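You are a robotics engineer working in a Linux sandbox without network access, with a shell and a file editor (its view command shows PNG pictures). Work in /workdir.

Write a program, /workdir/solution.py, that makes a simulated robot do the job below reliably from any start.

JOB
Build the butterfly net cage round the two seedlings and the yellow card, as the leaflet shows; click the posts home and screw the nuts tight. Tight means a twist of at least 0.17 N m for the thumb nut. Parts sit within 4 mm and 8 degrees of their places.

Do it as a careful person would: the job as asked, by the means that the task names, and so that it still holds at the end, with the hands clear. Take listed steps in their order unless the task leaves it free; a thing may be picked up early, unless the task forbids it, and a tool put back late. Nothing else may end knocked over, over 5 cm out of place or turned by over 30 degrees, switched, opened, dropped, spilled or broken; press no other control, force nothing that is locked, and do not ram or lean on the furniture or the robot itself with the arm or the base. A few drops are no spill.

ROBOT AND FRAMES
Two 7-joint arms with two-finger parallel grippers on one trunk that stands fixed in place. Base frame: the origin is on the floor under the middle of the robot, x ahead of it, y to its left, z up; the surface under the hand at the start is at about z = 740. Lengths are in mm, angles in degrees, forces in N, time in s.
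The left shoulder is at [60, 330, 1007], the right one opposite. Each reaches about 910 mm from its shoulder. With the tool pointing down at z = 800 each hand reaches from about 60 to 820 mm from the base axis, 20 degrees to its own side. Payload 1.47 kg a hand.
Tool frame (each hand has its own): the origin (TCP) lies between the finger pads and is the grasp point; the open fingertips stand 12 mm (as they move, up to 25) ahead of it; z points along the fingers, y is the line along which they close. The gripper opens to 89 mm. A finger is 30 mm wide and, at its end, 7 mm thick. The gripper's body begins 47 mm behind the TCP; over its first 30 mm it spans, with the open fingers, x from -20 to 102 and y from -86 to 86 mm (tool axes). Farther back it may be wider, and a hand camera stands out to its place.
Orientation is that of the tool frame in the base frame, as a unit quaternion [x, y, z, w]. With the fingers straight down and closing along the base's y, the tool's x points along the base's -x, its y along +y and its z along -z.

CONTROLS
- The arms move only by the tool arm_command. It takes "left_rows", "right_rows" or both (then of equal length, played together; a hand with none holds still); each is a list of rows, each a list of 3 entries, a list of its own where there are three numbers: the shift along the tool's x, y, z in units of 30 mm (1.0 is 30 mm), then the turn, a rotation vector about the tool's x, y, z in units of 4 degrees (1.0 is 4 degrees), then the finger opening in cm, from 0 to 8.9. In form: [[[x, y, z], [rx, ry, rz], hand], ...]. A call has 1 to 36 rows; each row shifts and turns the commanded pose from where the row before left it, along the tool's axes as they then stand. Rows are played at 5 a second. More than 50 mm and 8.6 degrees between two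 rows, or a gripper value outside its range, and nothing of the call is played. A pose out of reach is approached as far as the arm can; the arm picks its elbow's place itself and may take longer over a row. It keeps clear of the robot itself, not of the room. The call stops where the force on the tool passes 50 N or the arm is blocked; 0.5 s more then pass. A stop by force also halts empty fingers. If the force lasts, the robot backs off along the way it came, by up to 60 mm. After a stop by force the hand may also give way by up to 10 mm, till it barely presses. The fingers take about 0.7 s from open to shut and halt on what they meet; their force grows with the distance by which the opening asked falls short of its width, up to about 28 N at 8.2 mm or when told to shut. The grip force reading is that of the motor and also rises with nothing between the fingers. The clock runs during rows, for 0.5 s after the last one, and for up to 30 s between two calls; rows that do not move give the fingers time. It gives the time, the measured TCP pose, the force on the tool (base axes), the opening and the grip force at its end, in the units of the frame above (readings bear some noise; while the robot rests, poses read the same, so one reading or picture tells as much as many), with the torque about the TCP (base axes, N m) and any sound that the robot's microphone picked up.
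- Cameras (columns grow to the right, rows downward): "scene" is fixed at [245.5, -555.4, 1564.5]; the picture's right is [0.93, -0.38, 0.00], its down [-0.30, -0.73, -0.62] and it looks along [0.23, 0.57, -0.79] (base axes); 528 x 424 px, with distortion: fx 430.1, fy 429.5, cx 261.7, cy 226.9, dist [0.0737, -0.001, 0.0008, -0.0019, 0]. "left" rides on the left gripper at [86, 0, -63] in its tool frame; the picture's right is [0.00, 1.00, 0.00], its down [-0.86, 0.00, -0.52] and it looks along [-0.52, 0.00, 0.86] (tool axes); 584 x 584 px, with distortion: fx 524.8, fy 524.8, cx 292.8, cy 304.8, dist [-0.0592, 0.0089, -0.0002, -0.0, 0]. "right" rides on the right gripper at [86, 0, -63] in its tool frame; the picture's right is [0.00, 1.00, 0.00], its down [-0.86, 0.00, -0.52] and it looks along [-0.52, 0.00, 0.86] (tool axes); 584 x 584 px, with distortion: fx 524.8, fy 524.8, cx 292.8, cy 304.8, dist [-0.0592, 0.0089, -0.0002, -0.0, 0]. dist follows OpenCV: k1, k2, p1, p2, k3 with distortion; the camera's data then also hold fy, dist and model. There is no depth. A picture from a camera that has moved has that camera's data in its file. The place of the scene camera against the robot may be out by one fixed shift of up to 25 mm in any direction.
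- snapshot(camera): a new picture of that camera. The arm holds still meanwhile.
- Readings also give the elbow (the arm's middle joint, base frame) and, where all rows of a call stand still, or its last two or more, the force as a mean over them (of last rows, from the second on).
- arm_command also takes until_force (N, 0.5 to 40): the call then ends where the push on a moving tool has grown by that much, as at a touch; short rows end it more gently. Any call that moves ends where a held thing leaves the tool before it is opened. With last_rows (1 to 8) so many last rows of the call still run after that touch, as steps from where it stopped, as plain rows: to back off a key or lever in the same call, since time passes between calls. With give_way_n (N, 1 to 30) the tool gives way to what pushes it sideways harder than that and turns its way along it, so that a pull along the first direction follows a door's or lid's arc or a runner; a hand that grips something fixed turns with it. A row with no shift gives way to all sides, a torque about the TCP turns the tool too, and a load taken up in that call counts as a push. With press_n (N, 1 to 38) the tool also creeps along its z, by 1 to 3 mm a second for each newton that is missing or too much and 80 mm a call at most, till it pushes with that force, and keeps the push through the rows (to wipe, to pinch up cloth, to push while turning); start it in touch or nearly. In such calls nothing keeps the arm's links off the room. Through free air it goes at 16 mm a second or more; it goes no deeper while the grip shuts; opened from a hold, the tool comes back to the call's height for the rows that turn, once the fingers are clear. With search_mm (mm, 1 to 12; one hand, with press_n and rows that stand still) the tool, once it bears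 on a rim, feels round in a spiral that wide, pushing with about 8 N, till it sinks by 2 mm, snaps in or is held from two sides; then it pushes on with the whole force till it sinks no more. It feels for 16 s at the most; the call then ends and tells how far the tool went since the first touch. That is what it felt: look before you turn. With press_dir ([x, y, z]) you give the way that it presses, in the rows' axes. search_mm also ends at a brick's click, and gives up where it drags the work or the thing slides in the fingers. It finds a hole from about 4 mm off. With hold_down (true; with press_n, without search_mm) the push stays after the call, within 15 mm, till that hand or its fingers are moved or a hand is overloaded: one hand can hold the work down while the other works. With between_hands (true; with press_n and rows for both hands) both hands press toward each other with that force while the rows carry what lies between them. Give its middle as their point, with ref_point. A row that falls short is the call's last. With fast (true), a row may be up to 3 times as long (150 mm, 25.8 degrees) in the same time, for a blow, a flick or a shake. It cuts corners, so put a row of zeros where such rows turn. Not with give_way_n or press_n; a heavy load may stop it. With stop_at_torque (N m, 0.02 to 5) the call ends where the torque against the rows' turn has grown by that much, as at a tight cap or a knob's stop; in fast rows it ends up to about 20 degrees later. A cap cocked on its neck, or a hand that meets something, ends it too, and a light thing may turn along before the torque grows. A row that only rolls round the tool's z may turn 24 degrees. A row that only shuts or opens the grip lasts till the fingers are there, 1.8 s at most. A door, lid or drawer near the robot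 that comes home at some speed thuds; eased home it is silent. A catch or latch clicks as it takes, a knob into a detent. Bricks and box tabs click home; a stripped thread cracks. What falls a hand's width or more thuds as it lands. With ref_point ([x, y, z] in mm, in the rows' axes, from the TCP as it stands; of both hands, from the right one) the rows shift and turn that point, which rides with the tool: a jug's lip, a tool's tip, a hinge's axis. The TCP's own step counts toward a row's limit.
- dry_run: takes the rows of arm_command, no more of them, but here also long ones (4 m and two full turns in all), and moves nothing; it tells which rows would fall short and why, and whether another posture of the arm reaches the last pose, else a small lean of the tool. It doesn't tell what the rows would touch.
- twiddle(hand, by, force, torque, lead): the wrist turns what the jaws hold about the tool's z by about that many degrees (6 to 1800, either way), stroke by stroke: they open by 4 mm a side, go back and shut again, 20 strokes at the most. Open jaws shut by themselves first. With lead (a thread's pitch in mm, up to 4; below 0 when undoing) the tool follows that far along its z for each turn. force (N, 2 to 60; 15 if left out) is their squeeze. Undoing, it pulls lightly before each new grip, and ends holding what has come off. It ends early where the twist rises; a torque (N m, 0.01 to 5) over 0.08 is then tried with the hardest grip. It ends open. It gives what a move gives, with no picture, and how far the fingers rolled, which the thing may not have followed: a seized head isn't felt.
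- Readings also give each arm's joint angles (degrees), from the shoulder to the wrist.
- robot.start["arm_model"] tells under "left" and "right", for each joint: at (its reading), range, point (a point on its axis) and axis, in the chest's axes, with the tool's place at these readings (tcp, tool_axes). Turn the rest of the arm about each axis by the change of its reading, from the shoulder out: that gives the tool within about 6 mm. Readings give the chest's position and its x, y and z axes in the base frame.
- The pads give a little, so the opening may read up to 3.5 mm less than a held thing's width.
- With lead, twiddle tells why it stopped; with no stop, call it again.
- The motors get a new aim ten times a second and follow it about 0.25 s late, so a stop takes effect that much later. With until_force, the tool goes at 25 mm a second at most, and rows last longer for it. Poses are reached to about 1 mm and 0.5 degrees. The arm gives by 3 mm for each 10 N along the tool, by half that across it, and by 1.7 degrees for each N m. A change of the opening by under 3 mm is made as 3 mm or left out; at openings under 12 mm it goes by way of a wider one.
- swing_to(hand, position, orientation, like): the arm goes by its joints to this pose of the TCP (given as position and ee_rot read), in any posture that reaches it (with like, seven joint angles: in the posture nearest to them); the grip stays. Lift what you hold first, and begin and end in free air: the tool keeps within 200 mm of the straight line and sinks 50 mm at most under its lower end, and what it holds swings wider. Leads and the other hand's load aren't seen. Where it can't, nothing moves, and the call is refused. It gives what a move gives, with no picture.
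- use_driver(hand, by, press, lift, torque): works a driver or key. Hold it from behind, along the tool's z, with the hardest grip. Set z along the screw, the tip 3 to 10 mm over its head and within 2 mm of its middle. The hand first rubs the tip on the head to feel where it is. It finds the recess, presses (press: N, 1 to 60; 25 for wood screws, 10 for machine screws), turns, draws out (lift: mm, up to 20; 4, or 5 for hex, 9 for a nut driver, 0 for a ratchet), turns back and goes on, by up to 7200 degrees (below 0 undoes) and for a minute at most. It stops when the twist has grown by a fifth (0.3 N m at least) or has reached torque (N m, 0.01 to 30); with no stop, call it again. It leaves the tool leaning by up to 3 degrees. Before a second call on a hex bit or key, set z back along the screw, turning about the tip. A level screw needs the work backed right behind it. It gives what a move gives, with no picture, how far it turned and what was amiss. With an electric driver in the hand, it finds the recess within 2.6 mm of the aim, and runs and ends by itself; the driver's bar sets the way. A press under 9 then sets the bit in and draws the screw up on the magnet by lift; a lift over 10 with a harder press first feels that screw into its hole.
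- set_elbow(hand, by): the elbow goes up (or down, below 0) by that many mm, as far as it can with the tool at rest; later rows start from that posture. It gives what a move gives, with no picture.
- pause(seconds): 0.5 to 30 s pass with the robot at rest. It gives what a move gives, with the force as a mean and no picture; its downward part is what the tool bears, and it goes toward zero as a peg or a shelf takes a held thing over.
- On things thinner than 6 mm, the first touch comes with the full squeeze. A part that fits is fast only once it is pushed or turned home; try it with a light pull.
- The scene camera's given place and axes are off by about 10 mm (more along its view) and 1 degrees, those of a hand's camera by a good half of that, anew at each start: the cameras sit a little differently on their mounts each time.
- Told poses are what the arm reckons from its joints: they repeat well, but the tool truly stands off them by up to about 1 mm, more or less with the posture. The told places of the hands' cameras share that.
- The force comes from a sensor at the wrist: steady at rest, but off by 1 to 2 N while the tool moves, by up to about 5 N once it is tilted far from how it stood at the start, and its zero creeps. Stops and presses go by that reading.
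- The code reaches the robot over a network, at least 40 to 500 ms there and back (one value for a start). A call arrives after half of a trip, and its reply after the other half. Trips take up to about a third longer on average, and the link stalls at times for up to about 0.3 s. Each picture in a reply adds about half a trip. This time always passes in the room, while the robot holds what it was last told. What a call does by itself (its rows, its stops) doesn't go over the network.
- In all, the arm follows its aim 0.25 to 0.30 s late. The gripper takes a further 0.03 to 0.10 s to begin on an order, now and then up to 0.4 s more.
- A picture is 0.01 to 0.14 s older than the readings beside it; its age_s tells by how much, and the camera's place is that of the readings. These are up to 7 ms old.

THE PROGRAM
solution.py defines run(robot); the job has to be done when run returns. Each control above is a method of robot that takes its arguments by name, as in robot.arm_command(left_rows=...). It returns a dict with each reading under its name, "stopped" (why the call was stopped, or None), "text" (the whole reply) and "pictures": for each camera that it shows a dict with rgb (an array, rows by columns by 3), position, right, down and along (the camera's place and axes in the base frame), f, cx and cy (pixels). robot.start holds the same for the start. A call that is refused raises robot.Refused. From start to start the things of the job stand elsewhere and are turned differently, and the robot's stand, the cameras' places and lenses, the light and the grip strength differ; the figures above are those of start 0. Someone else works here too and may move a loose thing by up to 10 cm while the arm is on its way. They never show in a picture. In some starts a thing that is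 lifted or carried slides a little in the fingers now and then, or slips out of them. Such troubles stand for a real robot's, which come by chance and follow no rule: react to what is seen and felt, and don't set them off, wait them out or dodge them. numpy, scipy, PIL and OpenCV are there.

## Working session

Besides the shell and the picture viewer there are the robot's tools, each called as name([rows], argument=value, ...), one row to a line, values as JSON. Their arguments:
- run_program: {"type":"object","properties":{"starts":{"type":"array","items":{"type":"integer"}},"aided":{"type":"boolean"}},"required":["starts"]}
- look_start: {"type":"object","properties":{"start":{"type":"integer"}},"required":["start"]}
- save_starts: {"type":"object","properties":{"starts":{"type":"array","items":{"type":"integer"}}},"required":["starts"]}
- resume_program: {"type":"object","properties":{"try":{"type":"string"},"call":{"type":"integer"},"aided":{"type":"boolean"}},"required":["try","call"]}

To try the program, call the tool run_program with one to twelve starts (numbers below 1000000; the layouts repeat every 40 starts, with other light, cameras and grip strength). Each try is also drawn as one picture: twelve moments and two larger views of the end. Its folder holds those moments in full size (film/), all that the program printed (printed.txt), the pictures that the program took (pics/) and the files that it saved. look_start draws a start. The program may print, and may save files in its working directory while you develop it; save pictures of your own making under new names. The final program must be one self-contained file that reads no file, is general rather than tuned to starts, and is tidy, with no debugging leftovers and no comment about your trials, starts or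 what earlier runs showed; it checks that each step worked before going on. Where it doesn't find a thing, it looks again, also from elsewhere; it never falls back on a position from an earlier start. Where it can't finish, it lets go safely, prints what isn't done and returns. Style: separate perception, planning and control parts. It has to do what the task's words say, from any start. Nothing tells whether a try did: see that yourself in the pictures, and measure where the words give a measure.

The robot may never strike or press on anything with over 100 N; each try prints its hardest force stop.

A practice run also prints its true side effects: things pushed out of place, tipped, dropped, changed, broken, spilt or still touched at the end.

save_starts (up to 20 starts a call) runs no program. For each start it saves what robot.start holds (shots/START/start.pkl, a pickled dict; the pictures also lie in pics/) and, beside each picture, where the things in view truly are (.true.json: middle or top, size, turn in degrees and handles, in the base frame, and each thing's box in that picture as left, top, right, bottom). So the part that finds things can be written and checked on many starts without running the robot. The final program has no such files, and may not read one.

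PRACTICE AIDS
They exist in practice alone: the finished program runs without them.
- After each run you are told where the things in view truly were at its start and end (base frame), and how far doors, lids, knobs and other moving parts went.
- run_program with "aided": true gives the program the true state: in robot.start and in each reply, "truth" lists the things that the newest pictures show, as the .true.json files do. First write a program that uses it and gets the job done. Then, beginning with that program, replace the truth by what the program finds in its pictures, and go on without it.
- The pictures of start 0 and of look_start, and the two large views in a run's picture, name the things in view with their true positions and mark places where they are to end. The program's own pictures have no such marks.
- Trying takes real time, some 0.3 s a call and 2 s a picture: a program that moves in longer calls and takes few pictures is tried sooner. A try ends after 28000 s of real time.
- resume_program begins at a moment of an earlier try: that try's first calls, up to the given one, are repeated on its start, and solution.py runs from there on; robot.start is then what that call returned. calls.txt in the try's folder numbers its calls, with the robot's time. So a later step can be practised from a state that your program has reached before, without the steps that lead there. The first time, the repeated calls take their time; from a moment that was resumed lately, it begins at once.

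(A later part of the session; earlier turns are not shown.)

```bash
cd /workdir && ls && ls src && wc -l src/* && cat src/a_head.py src/b_kit.py
```

```text
cal_all.py
cals.pkl
dd.py
dev.py
dm.py
f.py
lib0.py
lib1.py
mont.py
o.txt
pics
pl.py
reach.py
runs
shots
solution.py
src
start0
t1.py
t10.py
t11.py
t12.py
t2.py
t3.py
t4.py
t5.py
t6.py
t7.py
t8.py
t9.py
tab.py
tab2.py
v
a_head.py
b_kit.py
c_0scene.py
c_edges.py
d_locate.py
d_mfind.py
dev_collect.py
e_plan.py
  101 src/a_head.py
  275 src/b_kit.py
   69 src/c_0scene.py
  229 src/c_edges.py
   88 src/d_locate.py
  118 src/d_mfind.py
   60 src/dev_collect.py
  252 src/e_plan.py
 1192 total
"""Build the butterfly net cage round the two seedlings and the yellow card.

The file has six parts: geometry, the kit (shapes and seats), perception (hand cameras),
planning (grasps and paths), control (arms) and the job (the leaflet's steps).
Lengths are in mm, angles in degrees, forces in N. A pose is a 4 x 4 matrix.
"""
import itertools
from dataclasses import dataclass, field, replace
from functools import cached_property, lru_cache

import cv2
import numpy as np
from scipy import ndimage
from scipy.spatial.transform import Rotation


# ======================================================================================
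# Geometry
# ======================================================================================

UP = np.array([0.0, 0.0, 1.0])
TOOL_DOWN = np.diag([-1.0, 1.0, -1.0, 1.0])


def shift(x=0.0, y=0.0, z=0.0):
    pose = np.eye(4)
    pose[:3, 3] = x, y, z
    return pose


def turn(x=0.0, y=0.0, z=0.0):
    """The pose of a turn about the origin, given as a rotation vector."""
    pose = np.eye(4)
    pose[:3, :3] = cv2.Rodrigues(np.radians(np.array([x, y, z], float)))[0]
    return pose


def inverse(pose):
    result = np.eye(4)
    result[:3, :3] = pose[:3, :3].T
    result[:3, 3] = -pose[:3, :3].T @ pose[:3, 3]
    return result


def apply(pose, points):
    return np.asarray(points, float) @ pose[:3, :3].T + pose[:3, 3]


def place_of(pose):
    return pose[:3, 3]


def turn_of(pose):
    """The rotation vector of a pose."""
    return np.degrees(Rotation.from_matrix(pose[:3, :3]).as_rotvec())


def turned_about(point, rotation, pose):
    """The pose after a turn (rotation vector) about a point."""
    return shift(*point) @ turn(*rotation) @ shift(*-np.asarray(point, float)) @ pose


def heading(vector):
    return np.degrees(np.arctan2(vector[1], vector[0]))


def angle_between(first, second):
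    return np.degrees(np.arctan2(np.linalg.norm(np.cross(first, second)), np.dot(first, second)))


def tilt_of(pose):
    return angle_between(pose[:3, 2], UP)


def wrapped(angle, period=360.0):
    return (angle + period / 2) % period - period / 2


def unit(vectors):
    return vectors / np.maximum(np.linalg.norm(vectors, axis=-1, keepdims=True), 1e-9)


def distance(first, second):
    """How far apart the origins of two poses are."""
    return float(np.linalg.norm(place_of(first) - place_of(second)))


def swing_between(first, second):
    """The rotation vector of the shortest turn from one direction to another."""
    return unit(np.cross(first, second)) * angle_between(first, second)


def attitude(yaw, lean=0.0):
    """A tool pointing down. At yaw 180 its camera is on the +x side; a lean below 0 raises it."""
    return turn(z=yaw) @ turn(y=-lean) @ TOOL_DOWN


def yaw_and_swing(tool):
    """Split a tool's orientation into a yaw about the vertical and a swing away from it."""
    swing = swing_between(-UP, tool[:3, 2])
    return heading((turn(*-swing) @ tool @ TOOL_DOWN)[:3, 0]), swing


# ======================================================================================
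# The kit: shapes of the parts and of the hand, and the parts' seats on the base
# ======================================================================================

def oblong(length, width, x=0.0, y=0.0):
    return np.array([[1, 1], [-1, 1], [-1, -1], [1, -1]]) * [length / 2, width / 2] + [x, y]


def circle(diameter, x=0.0, y=0.0, sides=20):
    angles = np.arange(sides) * 2 * np.pi / sides
    return np.column_stack([np.cos(angles), np.sin(angles)]) * diameter / 2 + [x, y]


def level(ring, z):
    return np.column_stack([ring, np.full(len(ring), float(z))])


class Solid:
    """A convex prism or frustum along z. One without a tint is in the way, but hides nothing."""

    def __init__(self, ring, low, high, tint=None, top_ring=None):
        self.tint = tint
        self.bottom, self.top = level(ring, low), level(ring if top_ring is None else top_ring, high)
        self.corners = np.vstack([self.bottom, self.top])
        self.sides = unit(np.cross(np.roll(self.bottom, -1, 0) - self.bottom, self.top - self.bottom))
        self.planes = np.vstack([np.column_stack([self.sides, -np.sum(self.sides * self.bottom, 1)]),
                                 [0, 0, 1, -high], [0, 0, -1, low]])

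    def skin(self, spacing):
        """Points all over the surface."""
        def between(first, second):
            count = int(np.ceil(np.linalg.norm(first - second, axis=-1).max() / spacing)) + 1
            return np.linspace(first, second, count).reshape(-1, 3)

        faces = []
        for i in range(len(self.sides)):
            count = int(np.ceil(max(np.linalg.norm(ring[i - 1] - ring[i])
                                    for ring in (self.bottom, self.top)) / spacing)) + 1
            low, high = (np.linspace(ring[i - 1], ring[i], count) for ring in (self.bottom, self.top))
            faces += [between(low, high), between(low, self.bottom.mean(0) + 0 * low),
                      between(high, self.top.mean(0) + 0 * high)]
        points = np.vstack(faces)
        return points[np.unique(np.round(points / (0.5 * spacing)), axis=0, return_index=True)[1]]


class Shape:
    """Solids, and edge points that can be found in pictures.

    An edge point shows when just one of its two faces looks at the camera. Its tint names the
    mix of colours that is higher on the inner side of the edge.
    """

    def __init__(self, spacing=4.0):
        self.spacing = spacing
        self.solids = []
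        self.edges = np.zeros((0, 5, 3))      # point, tangent, outward, first face, second face
        self.tints = np.zeros(0, dtype=object)
        self.owners = np.zeros(0, dtype=int)

    @cached_property
    def box(self):
        corners = np.vstack([solid.corners for solid in self.solids])
        low, high = corners.min(0), corners.max(0)
        return Solid(oblong(*(high - low)[:2], *(high + low)[:2] / 2), low[2], high[2])

    @cached_property
    def skin(self):
        return np.vstack([solid.skin(3.0 if np.ptp(solid.corners, axis=0).max() < 50 else 7.0)
                          for solid in self.solids])

    def add_edge(self, start, end, outward, tint, faces=(UP, -UP), owner=-1, trim=1.0):
        start, end = np.asarray(start, float), np.asarray(end, float)
        length = np.linalg.norm(end - start)
        count = max(1, int(round(length / self.spacing)))
        trim = min(trim, length / 4)
        tangent = (end - start) / length
        steps = trim + (np.arange(count) + 0.5) / count * (length - 2 * trim)
        rows = [[start + step * tangent, tangent, outward, *faces] for step in steps]
        self.edges = np.concatenate([self.edges, np.array(rows, float)])
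        self.tints = np.concatenate([self.tints, [tint] * count])
        self.owners = np.concatenate([self.owners, [owner] * count])

    def add_solid(self, ring, low, high, tint=None, top_ring=None, outline=""):
        """Outline says which of the solid's edges are looked for: sides, top, bottom."""
        solid = Solid(ring, low, high, tint, top_ring)
        for i, side in enumerate(solid.sides):
            j = (i + 1) % len(solid.sides)
            for name, start, end, other in (("sides", solid.bottom[j], solid.top[j], solid.sides[j]),
                                            ("top", solid.top[i], solid.top[j], UP),
                                            ("bottom", solid.bottom[i], solid.bottom[j], -UP)):
                if name in outline:
                    self.add_edge(start, end, side + other, tint, (side, other), len(self.solids))
        self.solids.append(solid)
        return self

    def add_patch(self, ring, z, tint, trim=1.0):
        """A hole or a spot of another colour on a level face."""
        points = level(ring, z)
        for start, end in zip(points, np.roll(points, -1, 0)):
            self.add_edge(start, end, unit(np.cross(end - start, UP)), tint, trim=trim)
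        return self

    def add_strip(self, length, width, z, tint):
        """The narrow top of a sheet; its short ends get points enough to count."""
        for x, y in itertools.product((-length / 2, length / 2), np.linspace(-0.25, 0.25, 4) * width):
            self.add_edge((x, y - 0.1, z), (x, y + 0.1, z), (np.sign(x), 0, 0), tint)
        return self.add_patch(oblong(length, width), z, tint)


ALL_EDGES = "sides top bottom"
CORNERS = [(x, y) for x in (-95.0, 95.0) for y in (-60.0, 60.0)]
BASE_HEIGHT, BOARD_HEIGHT = 18.0, 10.0
SINK = 13.0                       # depth of the slot and the recesses
PEG, POST_BODY, STUD = 11.5, 100.0, 15.5
CARD_HEIGHT, POT_HEIGHT, PANEL_HEIGHT, ROOF_PLATE, KNOB_TOP, NUT_HEIGHT = 78.0, 47.0, 99.0, 4.0, 25.0, 15.0


def base_shape():
    """Origin in the middle of the top face, x along the long side. Parts have theirs at the foot."""
    shape = Shape(4.0).add_solid(oblong(230, 160), -BASE_HEIGHT, 0, "dark")
    top = level(oblong(230, 160), 0)
    for start, end in zip(top, np.roll(top, -1, 0)):
        side = unit(np.cross(end - start, UP))
        shape.add_edge(start, end, side, "dark", (UP, side), 0, trim=10)
        shape.add_edge(start, end, side, "light", (UP, 0.15 * UP - side), 0, trim=10)
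    shape.spacing = 3.0
    for x, y in CORNERS:
        shape.add_patch(oblong(14.4, 14.4, x, y), 0, "dark")
    for x in (-47, 47):
        shape.add_patch(circle(40.7, x, sides=36), 0, "dark")
    return shape.add_patch(oblong(3.9, 46), 0, "dark")


def card_shape():
    shape = Shape(3.0).add_solid(oblong(45, 3), 0, CARD_HEIGHT, "yellow", outline="sides bottom")
    return shape.add_strip(45, 3, CARD_HEIGHT, "bright")


def seedling_shape():
    shape = Shape(3.0)
    shape.add_solid(circle(34, sides=36), 0, POT_HEIGHT - 4, "clay", circle(48, sides=36), "sides bottom")
    shape.add_solid(circle(51, sides=36), POT_HEIGHT - 4, POT_HEIGHT, "clay", outline="top bottom")
    return shape.add_solid(circle(30, sides=12), 60, 88, None, circle(58, sides=12))


def post_shape():
    shape = Shape(3.0).add_solid(oblong(13.6, 13.6), 0, PEG, "green", outline="sides bottom")
    shape.add_solid(oblong(11, 11), PEG, PEG + POST_BODY, "green")
    for x, y in oblong(13.8, 13.8):
        shape.add_solid(oblong(8.2, 8.2, x, y), PEG, PEG + POST_BODY, "green", outline=ALL_EDGES)
    return shape.add_solid(circle(6, sides=12), PEG + POST_BODY, PEG + POST_BODY + STUD, "dark")


def panel_shape(length):
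    shape = Shape(4.0).add_solid(oblong(length, 4), 0, PANEL_HEIGHT, "white")
    return shape.add_strip(length, 4, PANEL_HEIGHT, "white")


def roof_shape():
    shape = Shape(5.0).add_solid(oblong(218, 148), 0, ROOF_PLATE, "white")
    shape.add_patch(oblong(218, 148), ROOF_PLATE, "white", trim=8)
    for x in (-45.9, 45.9):
        shape.add_patch(oblong(73.3, 95.4, x), ROOF_PLATE, "dark")
    for x, y in CORNERS:
        shape.add_patch(circle(7.5, x, y, sides=10), ROOF_PLATE, "dark")
    return shape.add_solid(circle(24.6), KNOB_TOP - 12, KNOB_TOP, "green", outline="sides top")


def nut_shape():
    shape = Shape(2.0).add_solid(circle(14.6), 0, 4, "dark", outline="sides bottom")
    shape.add_solid(circle(24.3, sides=30), 4, NUT_HEIGHT, "dark", outline=ALL_EDGES)
    for z in (0, NUT_HEIGHT):
        shape.add_patch(circle(6.3, sides=12), z, "dark")
    return shape


def block(ring, low, high):
    return Shape().add_solid(ring, low, high, "dark")


@dataclass(frozen=True, eq=False)
class Look:
    """How a part that stands or lies in some way looks from above."""
    mark: str                   # the colour that gives it away,
    outline: np.ndarray         # the area that has this colour
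    height: float               # and that area's height over the ground
    period: float               # the least turn that leaves the outline the same; 0 if round
    poses: tuple                # the part's possible poses, from the ground under the outline
    hole: np.ndarray = None


@dataclass(frozen=True, eq=False)
class Kind:
    name: str
    shape: Shape
    period: float               # the least turn about its axis that leaves it the same; 0 if round
    middle: float               # the height of its middle
    looks: tuple
    holder: Shape = None        # what it stands in before it is used


def tumbled(middle, height, tilts):
    """Poses of a part that is tilted in any direction, with its middle at a height."""
    return tuple(shift(z=height) @ turn(z=yaw) @ turn(y=tilt) @ shift(z=-middle)
                 for tilt in tilts for yaw in range(0, 360, 30 if 0 < tilt < 180 else 360))


def panel_kind(name, length):
    look = Look("white", oblong(length, 4), PANEL_HEIGHT, 180, (shift(),))
    return Kind(name, panel_shape(length), 180, 50, (look,), block(oblong(length + 8, 12), 0, 22))


BASE = Kind("base", base_shape(), 180, 0, (Look("wood", oblong(230, 160), BASE_HEIGHT, 180, (shift(z=BASE_HEIGHT),)),))
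CARD = Kind("yellow card", card_shape(), 180, 39,
            (Look("yellow", oblong(45, 4), 55, 180, (shift(),)),), block(oblong(53, 11), 0, 22))
SEEDLING = Kind("seedling", seedling_shape(), 0, 26, (
    Look("clay", circle(52), POT_HEIGHT, 0, (shift(),), circle(44)),
    Look("clay", np.array([[23, 25], [-23, 17], [-23, -17], [23, -25]]), 22, 360,
         (shift(2, 0, 21) @ turn(y=80) @ shift(z=-26),))))
POST = Kind("corner post", post_shape(), 90, 62,
            (Look("green", oblong(22, 22), PEG + POST_BODY, 90, (shift(z=1),)),), block(oblong(25, 25), -1, 15))
SHORT_PANEL, LONG_PANEL = panel_kind("short panel", 108), panel_kind("long panel", 178)
ROOF = Kind("roof", roof_shape(), 180, 2, (Look("white", oblong(218, 148), 12, 180, (shift(z=8),), oblong(165, 95)),),
            block(oblong(12, 174, 68), -8, 0).add_solid(oblong(12, 174, -68), -8, 0, "dark"))
NUT = Kind("thumb nut", nut_shape(), 0, 9,
           (Look("grey", circle(23), 11, 0, (shift(), *tumbled(9, 10, (25, 55, 90, 135, 180)))),))

LEAFLET = [                     # what goes where on the base, in the order of the leaflet's steps
    (CARD, [shift(z=-SINK) @ turn(z=90)]),
    (SEEDLING, [shift(x, 0, -SINK) for x in (-47, 47)]),
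    (POST, [shift(x, y, -PEG) for x, y in CORNERS]),
    (SHORT_PANEL, [shift(x) @ turn(z=90) for x in (-95, 95)]),
    (LONG_PANEL, [shift(0, y) for y in (-60, 60)]),
    (ROOF, [shift(z=POST_BODY)]),
    (NUT, [shift(x, y, POST_BODY + ROOF_PLATE) for x, y in CORNERS]),
]


def tip_depth(opening):
    """How far the fingertips stand ahead of the TCP."""
    return np.sqrt(55.0 ** 2 - (opening / 2 - 9) ** 2) - 29.6


@lru_cache(maxsize=None)
def hand_shape(opening):
    """The hand in the tool's frame, at an opening in whole mm."""
    shape, tip = Shape(), tip_depth(opening)
    for side in (1, -1):
        def across(length, inner, outer):
            return oblong(length, outer - inner, 0, side * (opening + inner + outer) / 2)

        shape.add_solid(across(32, 0, 7), tip - 4, tip, "dark", across(26, 0, 7))
        shape.add_solid(across(32, 0, 7), tip - 48, tip - 4, "dark")
        shape.add_solid(across(15, 7, 15), tip - 48, tip - 9, "dark")
        shape.add_solid(across(36, 0, 43), tip - 72, tip - 42, "dark", across(32, 0, 20))
    shape.add_solid(oblong(36, 86 + opening), -77, -47)
    shape.add_solid(oblong(70, 94), -220, -47)
    shape.add_solid(oblong(70, 60, 68), -100, -47)
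    return shape.add_solid(oblong(24, 60, -42), -125, -78)


def finger_outline(opening):
    """The edges of half-open fingers that the hand's own camera sees."""
    shape = Shape(1.0)
    for side in (1, -1):
        def point(x, y, z):
            return x, side * (opening / 2 + y), tip_depth(opening) + z

        shape.add_edge(point(15.45, 2, -2.2), point(15.45, 6.6, -2.2), UP, "dark", trim=0.5)
        shape.add_edge(point(15.95, 6.91, -6.66), point(15.95, 6.91, -17.66), (0, side, 0), "dark")
        shape.add_edge(point(5.5, 10.9, -9.31), point(5.5, 13.1, -9.31), UP, "dark", trim=0.5)
        shape.add_edge(point(7.23, 14.13, -14.66), point(7.23, 14.13, -32.66), (0, side, 0), "dark")
    return shape
```

```bash
cd /workdir && cat src/c_0scene.py src/c_edges.py
```

```text
# ======================================================================================
# The scene: what is known of the things on the table
# ======================================================================================

CELL, MAP_CORNER, MAP_SIZE = 2.0, np.array([100.0, -750.0]), (460, 760)     # maps are seen from above


def cells(points):
    """Column and row of points on a map."""
    return (np.asarray(points)[..., :2] - MAP_CORNER) / CELL


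def blank_map(value=0.0):
    return np.full(MAP_SIZE[::-1], value, np.float32)


def paint(chart, points, value):
    cv2.fillConvexPoly(chart, cv2.convexHull(np.int32(np.round(cells(points) * 16))), float(value), shift=4)


def disc(radius):
    size = 2 * int(round(radius / CELL)) + 1
    return cv2.getStructuringElement(cv2.MORPH_ELLIPSE, (size, size))


@dataclass(eq=False)
class Part:
    kind: Kind
    pose: np.ndarray

    @property
    def middle(self):
        return apply(self.pose, [0, 0, self.kind.middle])


@dataclass
class Scene:
    base: np.ndarray
    board: np.ndarray = None                        # the corners of its top
    holders: list = field(default_factory=list)     # (shape, pose)
    loose: list = field(default_factory=list)       # parts that are still to be used
    built: list = field(default_factory=list)       # (kind, seat on the base)

    @property
    def board_height(self):
        return self.board[0, 2]

    def inside_board(self, point):
        """How far inside the board's edge a point lies."""
        return cv2.pointPolygonTest(np.float32(self.board[:, :2]), (float(point[0]), float(point[1])), True)

    def ground(self, point):
        return self.board_height - (BOARD_HEIGHT if self.inside_board(point) < 0 else 0)

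    def cage(self):
        return [(BASE.shape, self.base)] + [(kind.shape, self.base @ seat) for kind, seat in self.built]

    def around_cage(self, without=None):
        return self.holders + [(part.kind.shape, part.pose) for part in self.loose if part is not without]

    def things(self, without=None):
        return self.cage() + self.around_cage(without)

    def work_area(self, margin):
        chart = blank_map()
        paint(chart, self.board, 1)
        return cv2.dilate(chart, disc(margin))


# ======================================================================================
# Perception
# ======================================================================================

BASE_COLOUR = np.array([0.80, 0.66, 0.68])      # colours are scaled so that bare board is white
TINTS = {                                       # mixes of red, green and blue that bring out edges
    "dark": lambda r, g, b: -0.33 * r - 0.55 * g - 0.12 * b,
    "light": lambda r, g, b: 0.33 * r + 0.55 * g + 0.12 * b,
    "bright": lambda r, g, b: np.maximum(g, b),
    "green": lambda r, g, b: -0.9 * r + 0.15 * g,
    "clay": lambda r, g, b: r - 1.2 * g,
    "white": lambda r, g, b: -0.45 * r + 0.2 * g + 0.7 * b,
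    "yellow": lambda r, g, b: -0.45 * r + 1.2 * g - 0.55 * b,
}
MARKS = {                                       # how far a colour is that of a kind of thing, 0 to 1
    "wood": lambda r, g, b: ramp(g / r, 1.15, 0.65),
    "board": lambda r, g, b: ramp(abs(g / r - 1.02), 0.13, 0.08) * ramp(b / g, 1.27, 1.17) * ramp(g, 0.45, 0.6),
    "yellow": lambda r, g, b: ramp(b / g, 0.92, 0.7) * ramp(g / r, 0.85, 0.95) * ramp(g, 0.5, 0.7),
    "clay": lambda r, g, b: ramp(g / r, 0.82, 0.68),
    "green": lambda r, g, b: ramp(g / r, 1.3, 1.65),
    "white": lambda r, g, b: ramp(b, 1.2, 1.55),
    "grey": lambda r, g, b: ramp(g, 0.6, 0.4) * ramp(b / g, 0.95, 1.1),
}
EDGE_SLOPE = 0.012                              # the weakest change of tint per pixel at an edge
AIM_ERROR = 0.06                                # how far views from different postures disagree


def ramp(values, nought, one):
    return np.clip((values - nought) / (one - nought), 0, 1)


class Eye:
    """What is known of one hand's camera: its true place on the hand and its colour cast."""

    def __init__(self, picture, tool):
        self.told_mount = inverse(tool) @ told_camera(picture)
        self.mount = self.told_mount
        self.white = np.array([190.0, 150.0, 96.0])


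def told_camera(picture):
    pose = shift(*picture["position"])
    axes = np.column_stack([picture["right"], picture["down"], picture["along"]])
    pose[:3, :3] = Rotation.from_matrix(axes).as_matrix()
    return pose


class View:
    """One picture of a hand's camera."""

    def __init__(self, picture, eye, position, opening):
        self.eye, self.opening = eye, opening
        self.rgb = np.asarray(picture["rgb"], np.uint8)
        self.tool = told_camera(picture) @ inverse(eye.told_mount)
        self.tool[:3, 3] = position
        self.focal = np.array([picture["f"], picture.get("fy", picture["f"])])
        self.centre = np.array([picture["cx"], picture["cy"]])
        self.lens = np.array(picture.get("dist", np.zeros(5)), float)
        self.size = np.array(self.rgb.shape[1::-1])
        self._kept = {}

    @property
    def camera(self):
        return self.tool @ self.eye.mount

    def pixels(self, points):
        """Where points in the camera's frame lie in the picture (far off, if out of sight)."""
        depth = np.maximum(points[..., 2], 1e-3)
        x, y = np.clip(points[..., 0] / depth, -1.2, 1.2), np.clip(points[..., 1] / depth, -1.2, 1.2)
        k1, k2, p1, p2, k3 = self.lens
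        square = x * x + y * y
        scale = 1 + square * (k1 + square * (k2 + square * k3))
        bent = np.stack([x * scale + 2 * p1 * x * y + p2 * (square + 2 * x * x),
                         y * scale + 2 * p2 * x * y + p1 * (square + 2 * y * y)], -1)
        return bent * self.focal + self.centre

    def project(self, points):
        return self.pixels(apply(inverse(self.camera), points))

    def shows(self, pixels, border=4):
        return np.all((pixels >= border) & (pixels <= self.size - 1 - border), -1)

    def _keep(self, key, make):
        key = (key, *self.eye.white)
        if key not in self._kept:
            self._kept[key] = make()
        return self._kept[key]

    def colours(self):
        return self.rgb.astype(np.float32) / self.eye.white.astype(np.float32)

    def tinted(self, tint):
        return self._keep(TINTS[tint], lambda: TINTS[tint](*cv2.split(self.colours())))

    def marked(self, mark):
        return self._keep(MARKS[mark], lambda: MARKS[mark](*cv2.split(cv2.GaussianBlur(self.colours(), (3, 3), 0.6) + 0.01)))

    def unhidden(self):
        """1 where the picture shows the room, 0 where it shows the fingers."""
        mask = np.ones(self.rgb.shape[:2], np.float32)
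        for solid in hand_shape(round(self.opening)).solids:
            if solid.tint:
                hull = cv2.convexHull(np.int32(self.pixels(apply(inverse(self.eye.mount), solid.corners))))
                cv2.fillConvexPoly(mask, hull, 0)
        return cv2.erode(mask, np.ones((9, 9)))


def sample(image, pixels, outside=0.0):
    """The image's values at an array of pixel positions."""
    flat = np.asarray(pixels, np.float32).reshape(-1, 2)
    padded = np.zeros((-(-len(flat) // 1024) * 1024 or 1024, 2), np.float32)
    padded[:len(flat)] = flat
    values = cv2.remap(image, padded.reshape(-1, 1024, 2), None, cv2.INTER_LINEAR, borderValue=outside)
    return values.reshape(-1, *image.shape[2:])[:len(flat)].reshape(pixels.shape[:-1] + image.shape[2:])


def crosses(solid, points, eye, grow, behind):
    """Which sight lines from the eye to the points (or on behind them) meet a solid."""
    planes = solid.planes
    at_point = points @ planes[:, :3].T + planes[:, 3] - grow
    change = planes[:, :3] @ eye + planes[:, 3] - grow - at_point
    meet = -at_point / np.where(np.abs(change) < 1e-9, 1e-9, change)
    enter = np.where(change <= -1e-9, meet, -np.inf).max(1)
    leave = np.where(change > -1e-9, meet, np.inf).min(1)
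    return np.maximum(enter, -2.0 if behind else 0.0) < np.minimum(leave, 1.0)


def showing_edges(view, shape, seen_at, others):
    """Indices of a shape's edge points that a view shows; poses are in the camera's frame."""
    eye = place_of(inverse(seen_at))
    points = shape.edges[:, 0]
    facing = np.einsum("nkj,nj->nk", shape.edges[:, 3:], eye - points) > 0
    index = np.flatnonzero((facing[:, 0] != facing[:, 1]) & view.shows(view.pixels(apply(seen_at, points))))
    for number, solid in enumerate(shape.solids):
        if solid.tint:
            owners = shape.owners[index]
            hidden = crosses(solid, points[index], eye, -0.2, False)
            blends = crosses(solid, points[index], eye, 0.5, True) & (shape.tints[index] == solid.tint)
            index = index[~((hidden | blends) & (owners != number) & (owners >= 0) | hidden & (owners < 0))]
    for other, other_at in others:
        other_eye = place_of(inverse(other_at))
        local = apply(inverse(other_at) @ seen_at, points)
        local += 3 * unit(other_eye - local)
        if crosses(other.box, local[index], other_eye, 1.0, False).any():
            for solid in other.solids:
                if solid.tint:
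                    index = index[~crosses(solid, local[index], other_eye, 1.0, False)]
    return index


class Trace:
    """The edge points of one shape in one view, and the edges found near them."""

    def __init__(self, view, shape, seen_at, others=()):
        index = showing_edges(view, shape, seen_at, others)
        self.view, self.points, self.tints = view, shape.edges[index, 0], shape.tints[index]
        self.pixels = self.project(seen_at)
        along, outward = (view.pixels(apply(seen_at, self.points + 0.1 * shape.edges[index, k])) - self.pixels
                          for k in (1, 2))
        self.along = unit(along)
        self.weight = np.linalg.norm(along, axis=1) * apply(seen_at, self.points)[:, 2] / (0.1 * view.focal[0])
        across = self.along[:, ::-1] * [1, -1]
        self.across = across * np.sign(np.sum(across * outward, 1))[:, None]
        self.found = self.strength = None

    def project(self, seen_at):
        return self.view.pixels(apply(seen_at, self.points))

    def tint_at(self, pixels):
        """Each edge point's own tint at pixel positions that are listed point by point."""
        values = np.zeros(pixels.shape[:-1], np.float32)
        for tint in set(self.tints):
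            values[self.tints == tint] = sample(self.view.tinted(tint), pixels[self.tints == tint])
        return values

    def search(self, reach):
        """Find the edge across each point, within so many pixels."""
        steps = np.arange(-reach - 3, reach + 3.1, 0.5)
        line = self.pixels[:, None, :] + steps[:, None] * self.across[:, None, :]
        profile = np.mean([self.tint_at(line + k * self.along[:, None, :]) for k in (-1, 0, 1)], 0)
        fall = -2 * ndimage.gaussian_filter1d(profile, 1.5, axis=1, order=1, mode="nearest")
        middle, before, after = fall[:, 1:-1], fall[:, :-2], fall[:, 2:]
        peaks = (middle >= before) & (middle > after) & (np.abs(steps[1:-1]) <= reach)
        best = np.argmax(np.where(peaks, middle, 0) * np.exp(-(steps[1:-1] / reach) ** 2), 1)
        peaks, middle, before, after = (v[np.arange(len(best)), best] for v in (peaks, middle, before, after))
        offset = steps[best + 1] + 0.25 * (after - before) / np.maximum(2 * middle - before - after, 1e-9)
        self.found = self.pixels + np.where(peaks, offset, 0)[:, None] * self.across
        self.strength = np.where(peaks, middle, 0)
        return self

    def misses(self, seen_at):
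        return np.sum((self.found - self.project(seen_at)) * self.across, 1)


def nudge(values):
    """A small pose from three shifts and three turns."""
    return shift(*values[:3]) @ turn(*values[3:])


def adjust(pairs, seen_at, spread, start=None, reaches=(4, 3, 2, 2)):
    """Fit unknowns so that shapes lie on the edges in their views.

    pairs lists (view, shape, other shapes); seen_at gives the shapes' poses in their cameras for
    values of the unknowns, which are expected within spread of 0. Returns the values, the traces
    and each edge point's remaining miss in pixels (large where no edge was found).
    """
    spread = np.asarray(spread, float)
    free = np.flatnonzero(spread)
    values = np.zeros(len(spread)) if start is None else np.array(start, float)

    def misses(at):
        return np.concatenate([trace.misses(pose) for trace, pose in zip(traces, seen_at(at))])

    for reach in reaches:
        traces = [Trace(view, shape, pose, others).search(reach)
                  for (view, shape, others), pose in zip(pairs, seen_at(values))]
        trust = np.clip(np.concatenate([trace.strength for trace in traces]) / EDGE_SLOPE - 1, 0, 2) / 2
        trust *= np.concatenate([trace.weight for trace in traces])
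        miss = misses(values)
        slopes = np.column_stack([(miss - misses(values + 0.02 * np.eye(len(spread))[k])) / 0.02 for k in free])
        step = np.zeros(len(free))
        for width in (reach, reach / 2, reach / 4, reach / 4):
            weight = trust / (1 + ((miss - slopes @ step) / width) ** 2) ** 2
            step = np.linalg.solve(slopes.T @ (slopes * weight[:, None]) + np.diag(spread[free] ** -2),
                                   slopes.T @ (weight * miss) - values[free] * spread[free] ** -2)
        values[free] += step
    return values, traces, np.where(trust > 0, misses(values), 99.0)
```

```bash
cd /workdir && cat src/d_locate.py src/d_mfind.py
```

```text
@dataclass
class Fit:
    """How well shapes lie on the edges in some views after they were moved."""
    move: np.ndarray
    matched: float
    looked_for: float

    @property
    def share(self):
        return self.matched / max(self.looked_for, 1)


def fit_shapes(members, views, frame, spread, others=(), reaches=(6, 4, 3, 2)):
    """Move (shape, pose) members as one onto their edges; spread is given in a frame's axes."""
    cameras = [inverse(view.camera) for view in views]
    pairs = []
    for view, camera in zip(views, cameras):
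        around = [*members, *others, (hand_shape(round(view.opening)), view.tool)]
        around = [(shape, camera @ pose) for shape, pose in around]
        pairs += [(view, shape, around[:i] + around[i + 1:]) for i, (shape, _) in enumerate(members)]

    def move(values):
        return frame @ nudge(values[:6]) @ inverse(frame)

    def seen_at(values):
        moved = move(values)
        return [turn(*aim, 0) @ camera @ moved @ pose
                for camera, aim in zip(cameras, values[6:].reshape(-1, 2)) for _, pose in members]

    aims = [AIM_ERROR if len(views) > 1 else 0] * 2 * len(views)
    values, traces, misses = adjust(pairs, seen_at, [*spread, *aims], reaches=reaches)
    weights = np.concatenate([trace.weight for trace in traces])
    result = Fit(move(values), weights[np.abs(misses) < 1.2].sum(), weights.sum())
    result.traces, result.misses, result.seen, result.values = traces, misses, seen_at(values), values
    return result


def likeliest(shape, views, poses, offsets, count):
    """Of all poses moved by all offsets, those whose edges meet the most contrast."""
    scored = []
    for pose in poses:
        total, number = np.zeros(len(offsets)), 0
        for view in views:
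            camera = inverse(view.camera)
            trace = Trace(view, shape, camera @ pose, [(hand_shape(round(view.opening)), camera @ view.tool)])
            if len(trace.points):
                pixels = view.project(apply(pose, trace.points)[:, None, :] + offsets)
                gap = max(2.0, view.focal[0] / np.linalg.norm(place_of(camera @ pose))) * trace.across[:, None, :]
                total += trace.weight @ np.tanh((trace.tint_at(pixels - gap) - trace.tint_at(pixels + gap)) / 0.25)
                number += trace.weight.sum()
        scored.append((total.max() / (number + 10), shift(*offsets[total.argmax()]) @ pose))
    return [pose for _, pose in sorted(scored, key=lambda entry: -entry[0])[:count]]


def grid(x, y, z, step=2.0):
    """Offsets within so many mm along each axis."""
    return np.array(list(itertools.product(*(step * np.arange(-(r // step), r // step + 1) for r in (x, y, z)))))


def calibrate(views, base):
    """Find a camera's true place on its hand from views of its fingers and of the base.

    Returns the place, the base's pose and the share of the edges that agree with them.
    """
    eye = views[0].eye
    fingers = [(view, finger_outline(view.opening), []) for view in views if 20 < view.opening < 70]

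    def fingers_at(values):
        return [inverse(eye.told_mount @ nudge(values[:6]))] * len(fingers)

    def all_at(values):
        mount, moved = eye.told_mount @ nudge(values[:6]), base @ nudge(values[6:12])
        cameras = [view.tool @ nudge(error) @ mount for view, error in zip(views, values[12:].reshape(-1, 6))]
        return fingers_at(values) + [inverse(camera) @ moved for camera in cameras]

    tries = [adjust(fingers, fingers_at, [10, 10, 20, 0, 0, 1], [x, y, z, 0, 0, 0], (24, 16, 10, 6, 3))
             for x in (-4, 4) for y in (-4, 4) for z in (-12, 0, 12)]
    values = max(tries, key=lambda result: np.sum(np.abs(result[2]) < 1))[0]
    mount = eye.told_mount @ nudge(values)
    pairs = fingers + [(view, base_shape(), [(hand_shape(round(view.opening)), inverse(mount))]) for view in views]
    spread = [10, 10, 20, 1, 1, 1, 10, 10, 10, 0.05, 0.05, 3] + [0.7, 0.7, 0.7, 0.05, 0.05, 0.05] * len(views)
    start = np.concatenate([values, np.zeros(len(spread) - 6)])
    values, traces, misses = adjust(pairs, all_at, spread, start, (20, 14, 9, 6, 4, 3, 2))
    ends = np.cumsum([len(trace.points) for trace in traces])[:-1]
    share = min(np.mean(np.abs(part) < 1) for part in np.split(misses, ends))
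    return eye.told_mount @ nudge(values[:6]), base @ nudge(values[6:12]), share


def top_view(views, mark, z):
    """A colour mark on the level z, seen from above: its mean over the views that show a place."""
    columns, rows = np.meshgrid(*map(np.arange, MAP_SIZE))
    points = level(np.column_stack([columns.ravel(), rows.ravel()]) * CELL + MAP_CORNER, z)
    total, count = blank_map(), blank_map()
    for view in views:
        pixels, unhidden = view.project(points).reshape(*total.shape, 2), view.unhidden()
        total += sample(view.marked(mark) * unhidden, pixels)
        count += sample(unhidden, pixels)
    return total / np.maximum(count, 0.5)


def spots(chart, look, count, least):
    """Level poses at which a look's outline fits the marks on a map best."""
    reach = int(np.linalg.norm(look.outline, axis=1).max() / CELL) + 6
    best, yaws = blank_map(-1), blank_map()
    for yaw in np.arange(0, max(look.period, 1), np.clip(150 / reach, 3, 12)):
        def filled(ring):
            points = apply(turn(z=yaw), level(ring, 0))[:, :2] / CELL + reach
            return cv2.fillConvexPoly(np.zeros((2 * reach + 1,) * 2, np.float32), np.int32(points * 16), 1, shift=4)

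        inside = filled(look.outline) - (0 if look.hole is None else filled(look.hole))
        around = cv2.dilate(inside, disc(8)) - cv2.dilate(inside, disc(2))
        score = cv2.filter2D(chart, -1, inside / inside.sum() - around / around.sum())
        yaws[score > best] = yaw
        best = np.maximum(best, score)
    for _ in range(count):
        _, score, _, (column, row) = cv2.minMaxLoc(best)
        if score < least:
            return
        spot = shift(*(MAP_CORNER + CELL * np.array([column, row]))) @ turn(z=yaws[row, column])
        paint(best, apply(spot, level(look.outline * 1.6 + 5 * np.sign(look.outline), 0)), -1)
        yield spot, score


def views_of(point, views, count=3):
    """The nearest views that show a point."""
    def shows(view):
        pixel = view.project(point)
        return view.shows(pixel, 15) and sample(view.unhidden(), pixel) > 0.5

    return sorted(filter(shows, views), key=lambda view: np.linalg.norm(place_of(view.camera) - point))[:count]


def fit_part(part, views, scene, guess, reaches=(5, 3, 2)):
    """Fit a loose part near a guess. An upright one keeps its height and stays upright."""
    free = tilt_of(guess) > 1 and len(views) > 1
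    spread = [4, 4, 4 * free, 10 * free, 10 * free, 6 * bool(part.kind.period or free)]
    middle = apply(guess, [0, 0, part.kind.middle])
    fit = fit_shapes([(part.kind.shape, guess)], views, shift(*middle), spread, scene.things(part), reaches)
    return fit.move @ guess, fit


def best_pose(part, views, scene, guesses, within=10):
    """The best fit of a part near any of some poses. An upright one wins where they are close."""
    results = []
    for upright in (True, False):
        poses = [pose for pose in guesses if (tilt_of(pose) < 1) == upright]
        offsets = grid(within, within, 0 if upright or len(views) < 2 else 4)
        for guess in likeliest(part.kind.shape, views, poses, offsets, 2 if upright else 5):
            pose, fit = fit_part(part, views, scene, guess)
            results.append((fit.share + 0.04 * upright, pose, fit))
        if results and max(result[0] for result in results) > 0.95:
            break
    return max(results, key=lambda result: result[0])[1:]


def find_parts(kind, views, scene, count):
    """Up to so many parts of a kind that are not in the scene yet."""
    unclaimed = scene.work_area(75)
    for shape, pose in scene.things():
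        for solid in shape.solids:
            if solid.tint:
                paint(unclaimed, apply(pose, solid.corners), 0)
    found = []
    for look in kind.looks:
        chart = top_view(views, look.mark, scene.board_height + look.height) * unclaimed
        for spot, score in spots(chart, look, 2 * count + 3, 0.2):
            spot[2, 3] = scene.ground(place_of(spot))
            part = Part(kind, spot @ look.poses[0])
            near = views_of(part.middle, views)
            if near:
                part.pose, fit = best_pose(part, near, scene, [spot @ pose for pose in look.poses])
                if DEBUG: print("   ", kind.name, part.middle, round(tilt_of(part.pose)), len(near), round(fit.matched), round(fit.share, 2), round(score,2))
                if fit.share > 0.6 and fit.matched > 20:
                    found.append((fit.share + 0.4 * score, part))
    parts = []
    for _, part in sorted(found, key=lambda entry: -entry[0]):
        if all(np.linalg.norm(part.middle - other.middle) > 15 for other in parts):
            parts.append(part)
    return parts[:count]


def find_base(view, table_height):
    """The base's rough pose, or None. Its colour tells the camera's colour cast."""
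    look = BASE.looks[0]
    chart = top_view([view], look.mark, table_height + BOARD_HEIGHT + look.height)
    patch = level(np.array([(x, y) for x in range(-100, 101, 10) for y in (-40, -30, 30, 40)]), 0)
    for spot, _ in spots(chart, look, 4, 0.05):
        guess = shift(z=table_height + BOARD_HEIGHT) @ spot @ look.poses[0]
        view.eye.white = np.maximum(np.median(sample(view.rgb, view.project(apply(guess, patch))), 0), 1) / BASE_COLOUR
        fit = fit_shapes([(BASE.shape, guess)], [view], guess, [10, 10, 20, 0, 0, 4], reaches=(12, 8, 5, 3, 2))
        if fit.share > 0.6 and fit.matched > 200:
            return fit.move @ guess
    return None


def find_board(views, base):
    """The corners of the top of the board that the base stands on."""
    z = base[2, 3] - BASE_HEIGHT
    chart = cv2.morphologyEx(np.uint8(top_view(views, "board", z) > 0.45), cv2.MORPH_OPEN, disc(6))
    paint(chart, apply(base, level(oblong(250, 180), 0)), 1)
    labels = cv2.connectedComponents(chart)[1]
    column, row = np.int32(cells(place_of(base)))
    points = np.argwhere(labels == labels[row, column])[:, ::-1]
    return level(cv2.boxPoints(cv2.minAreaRect(np.float32(points))) * CELL + MAP_CORNER, z)
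```

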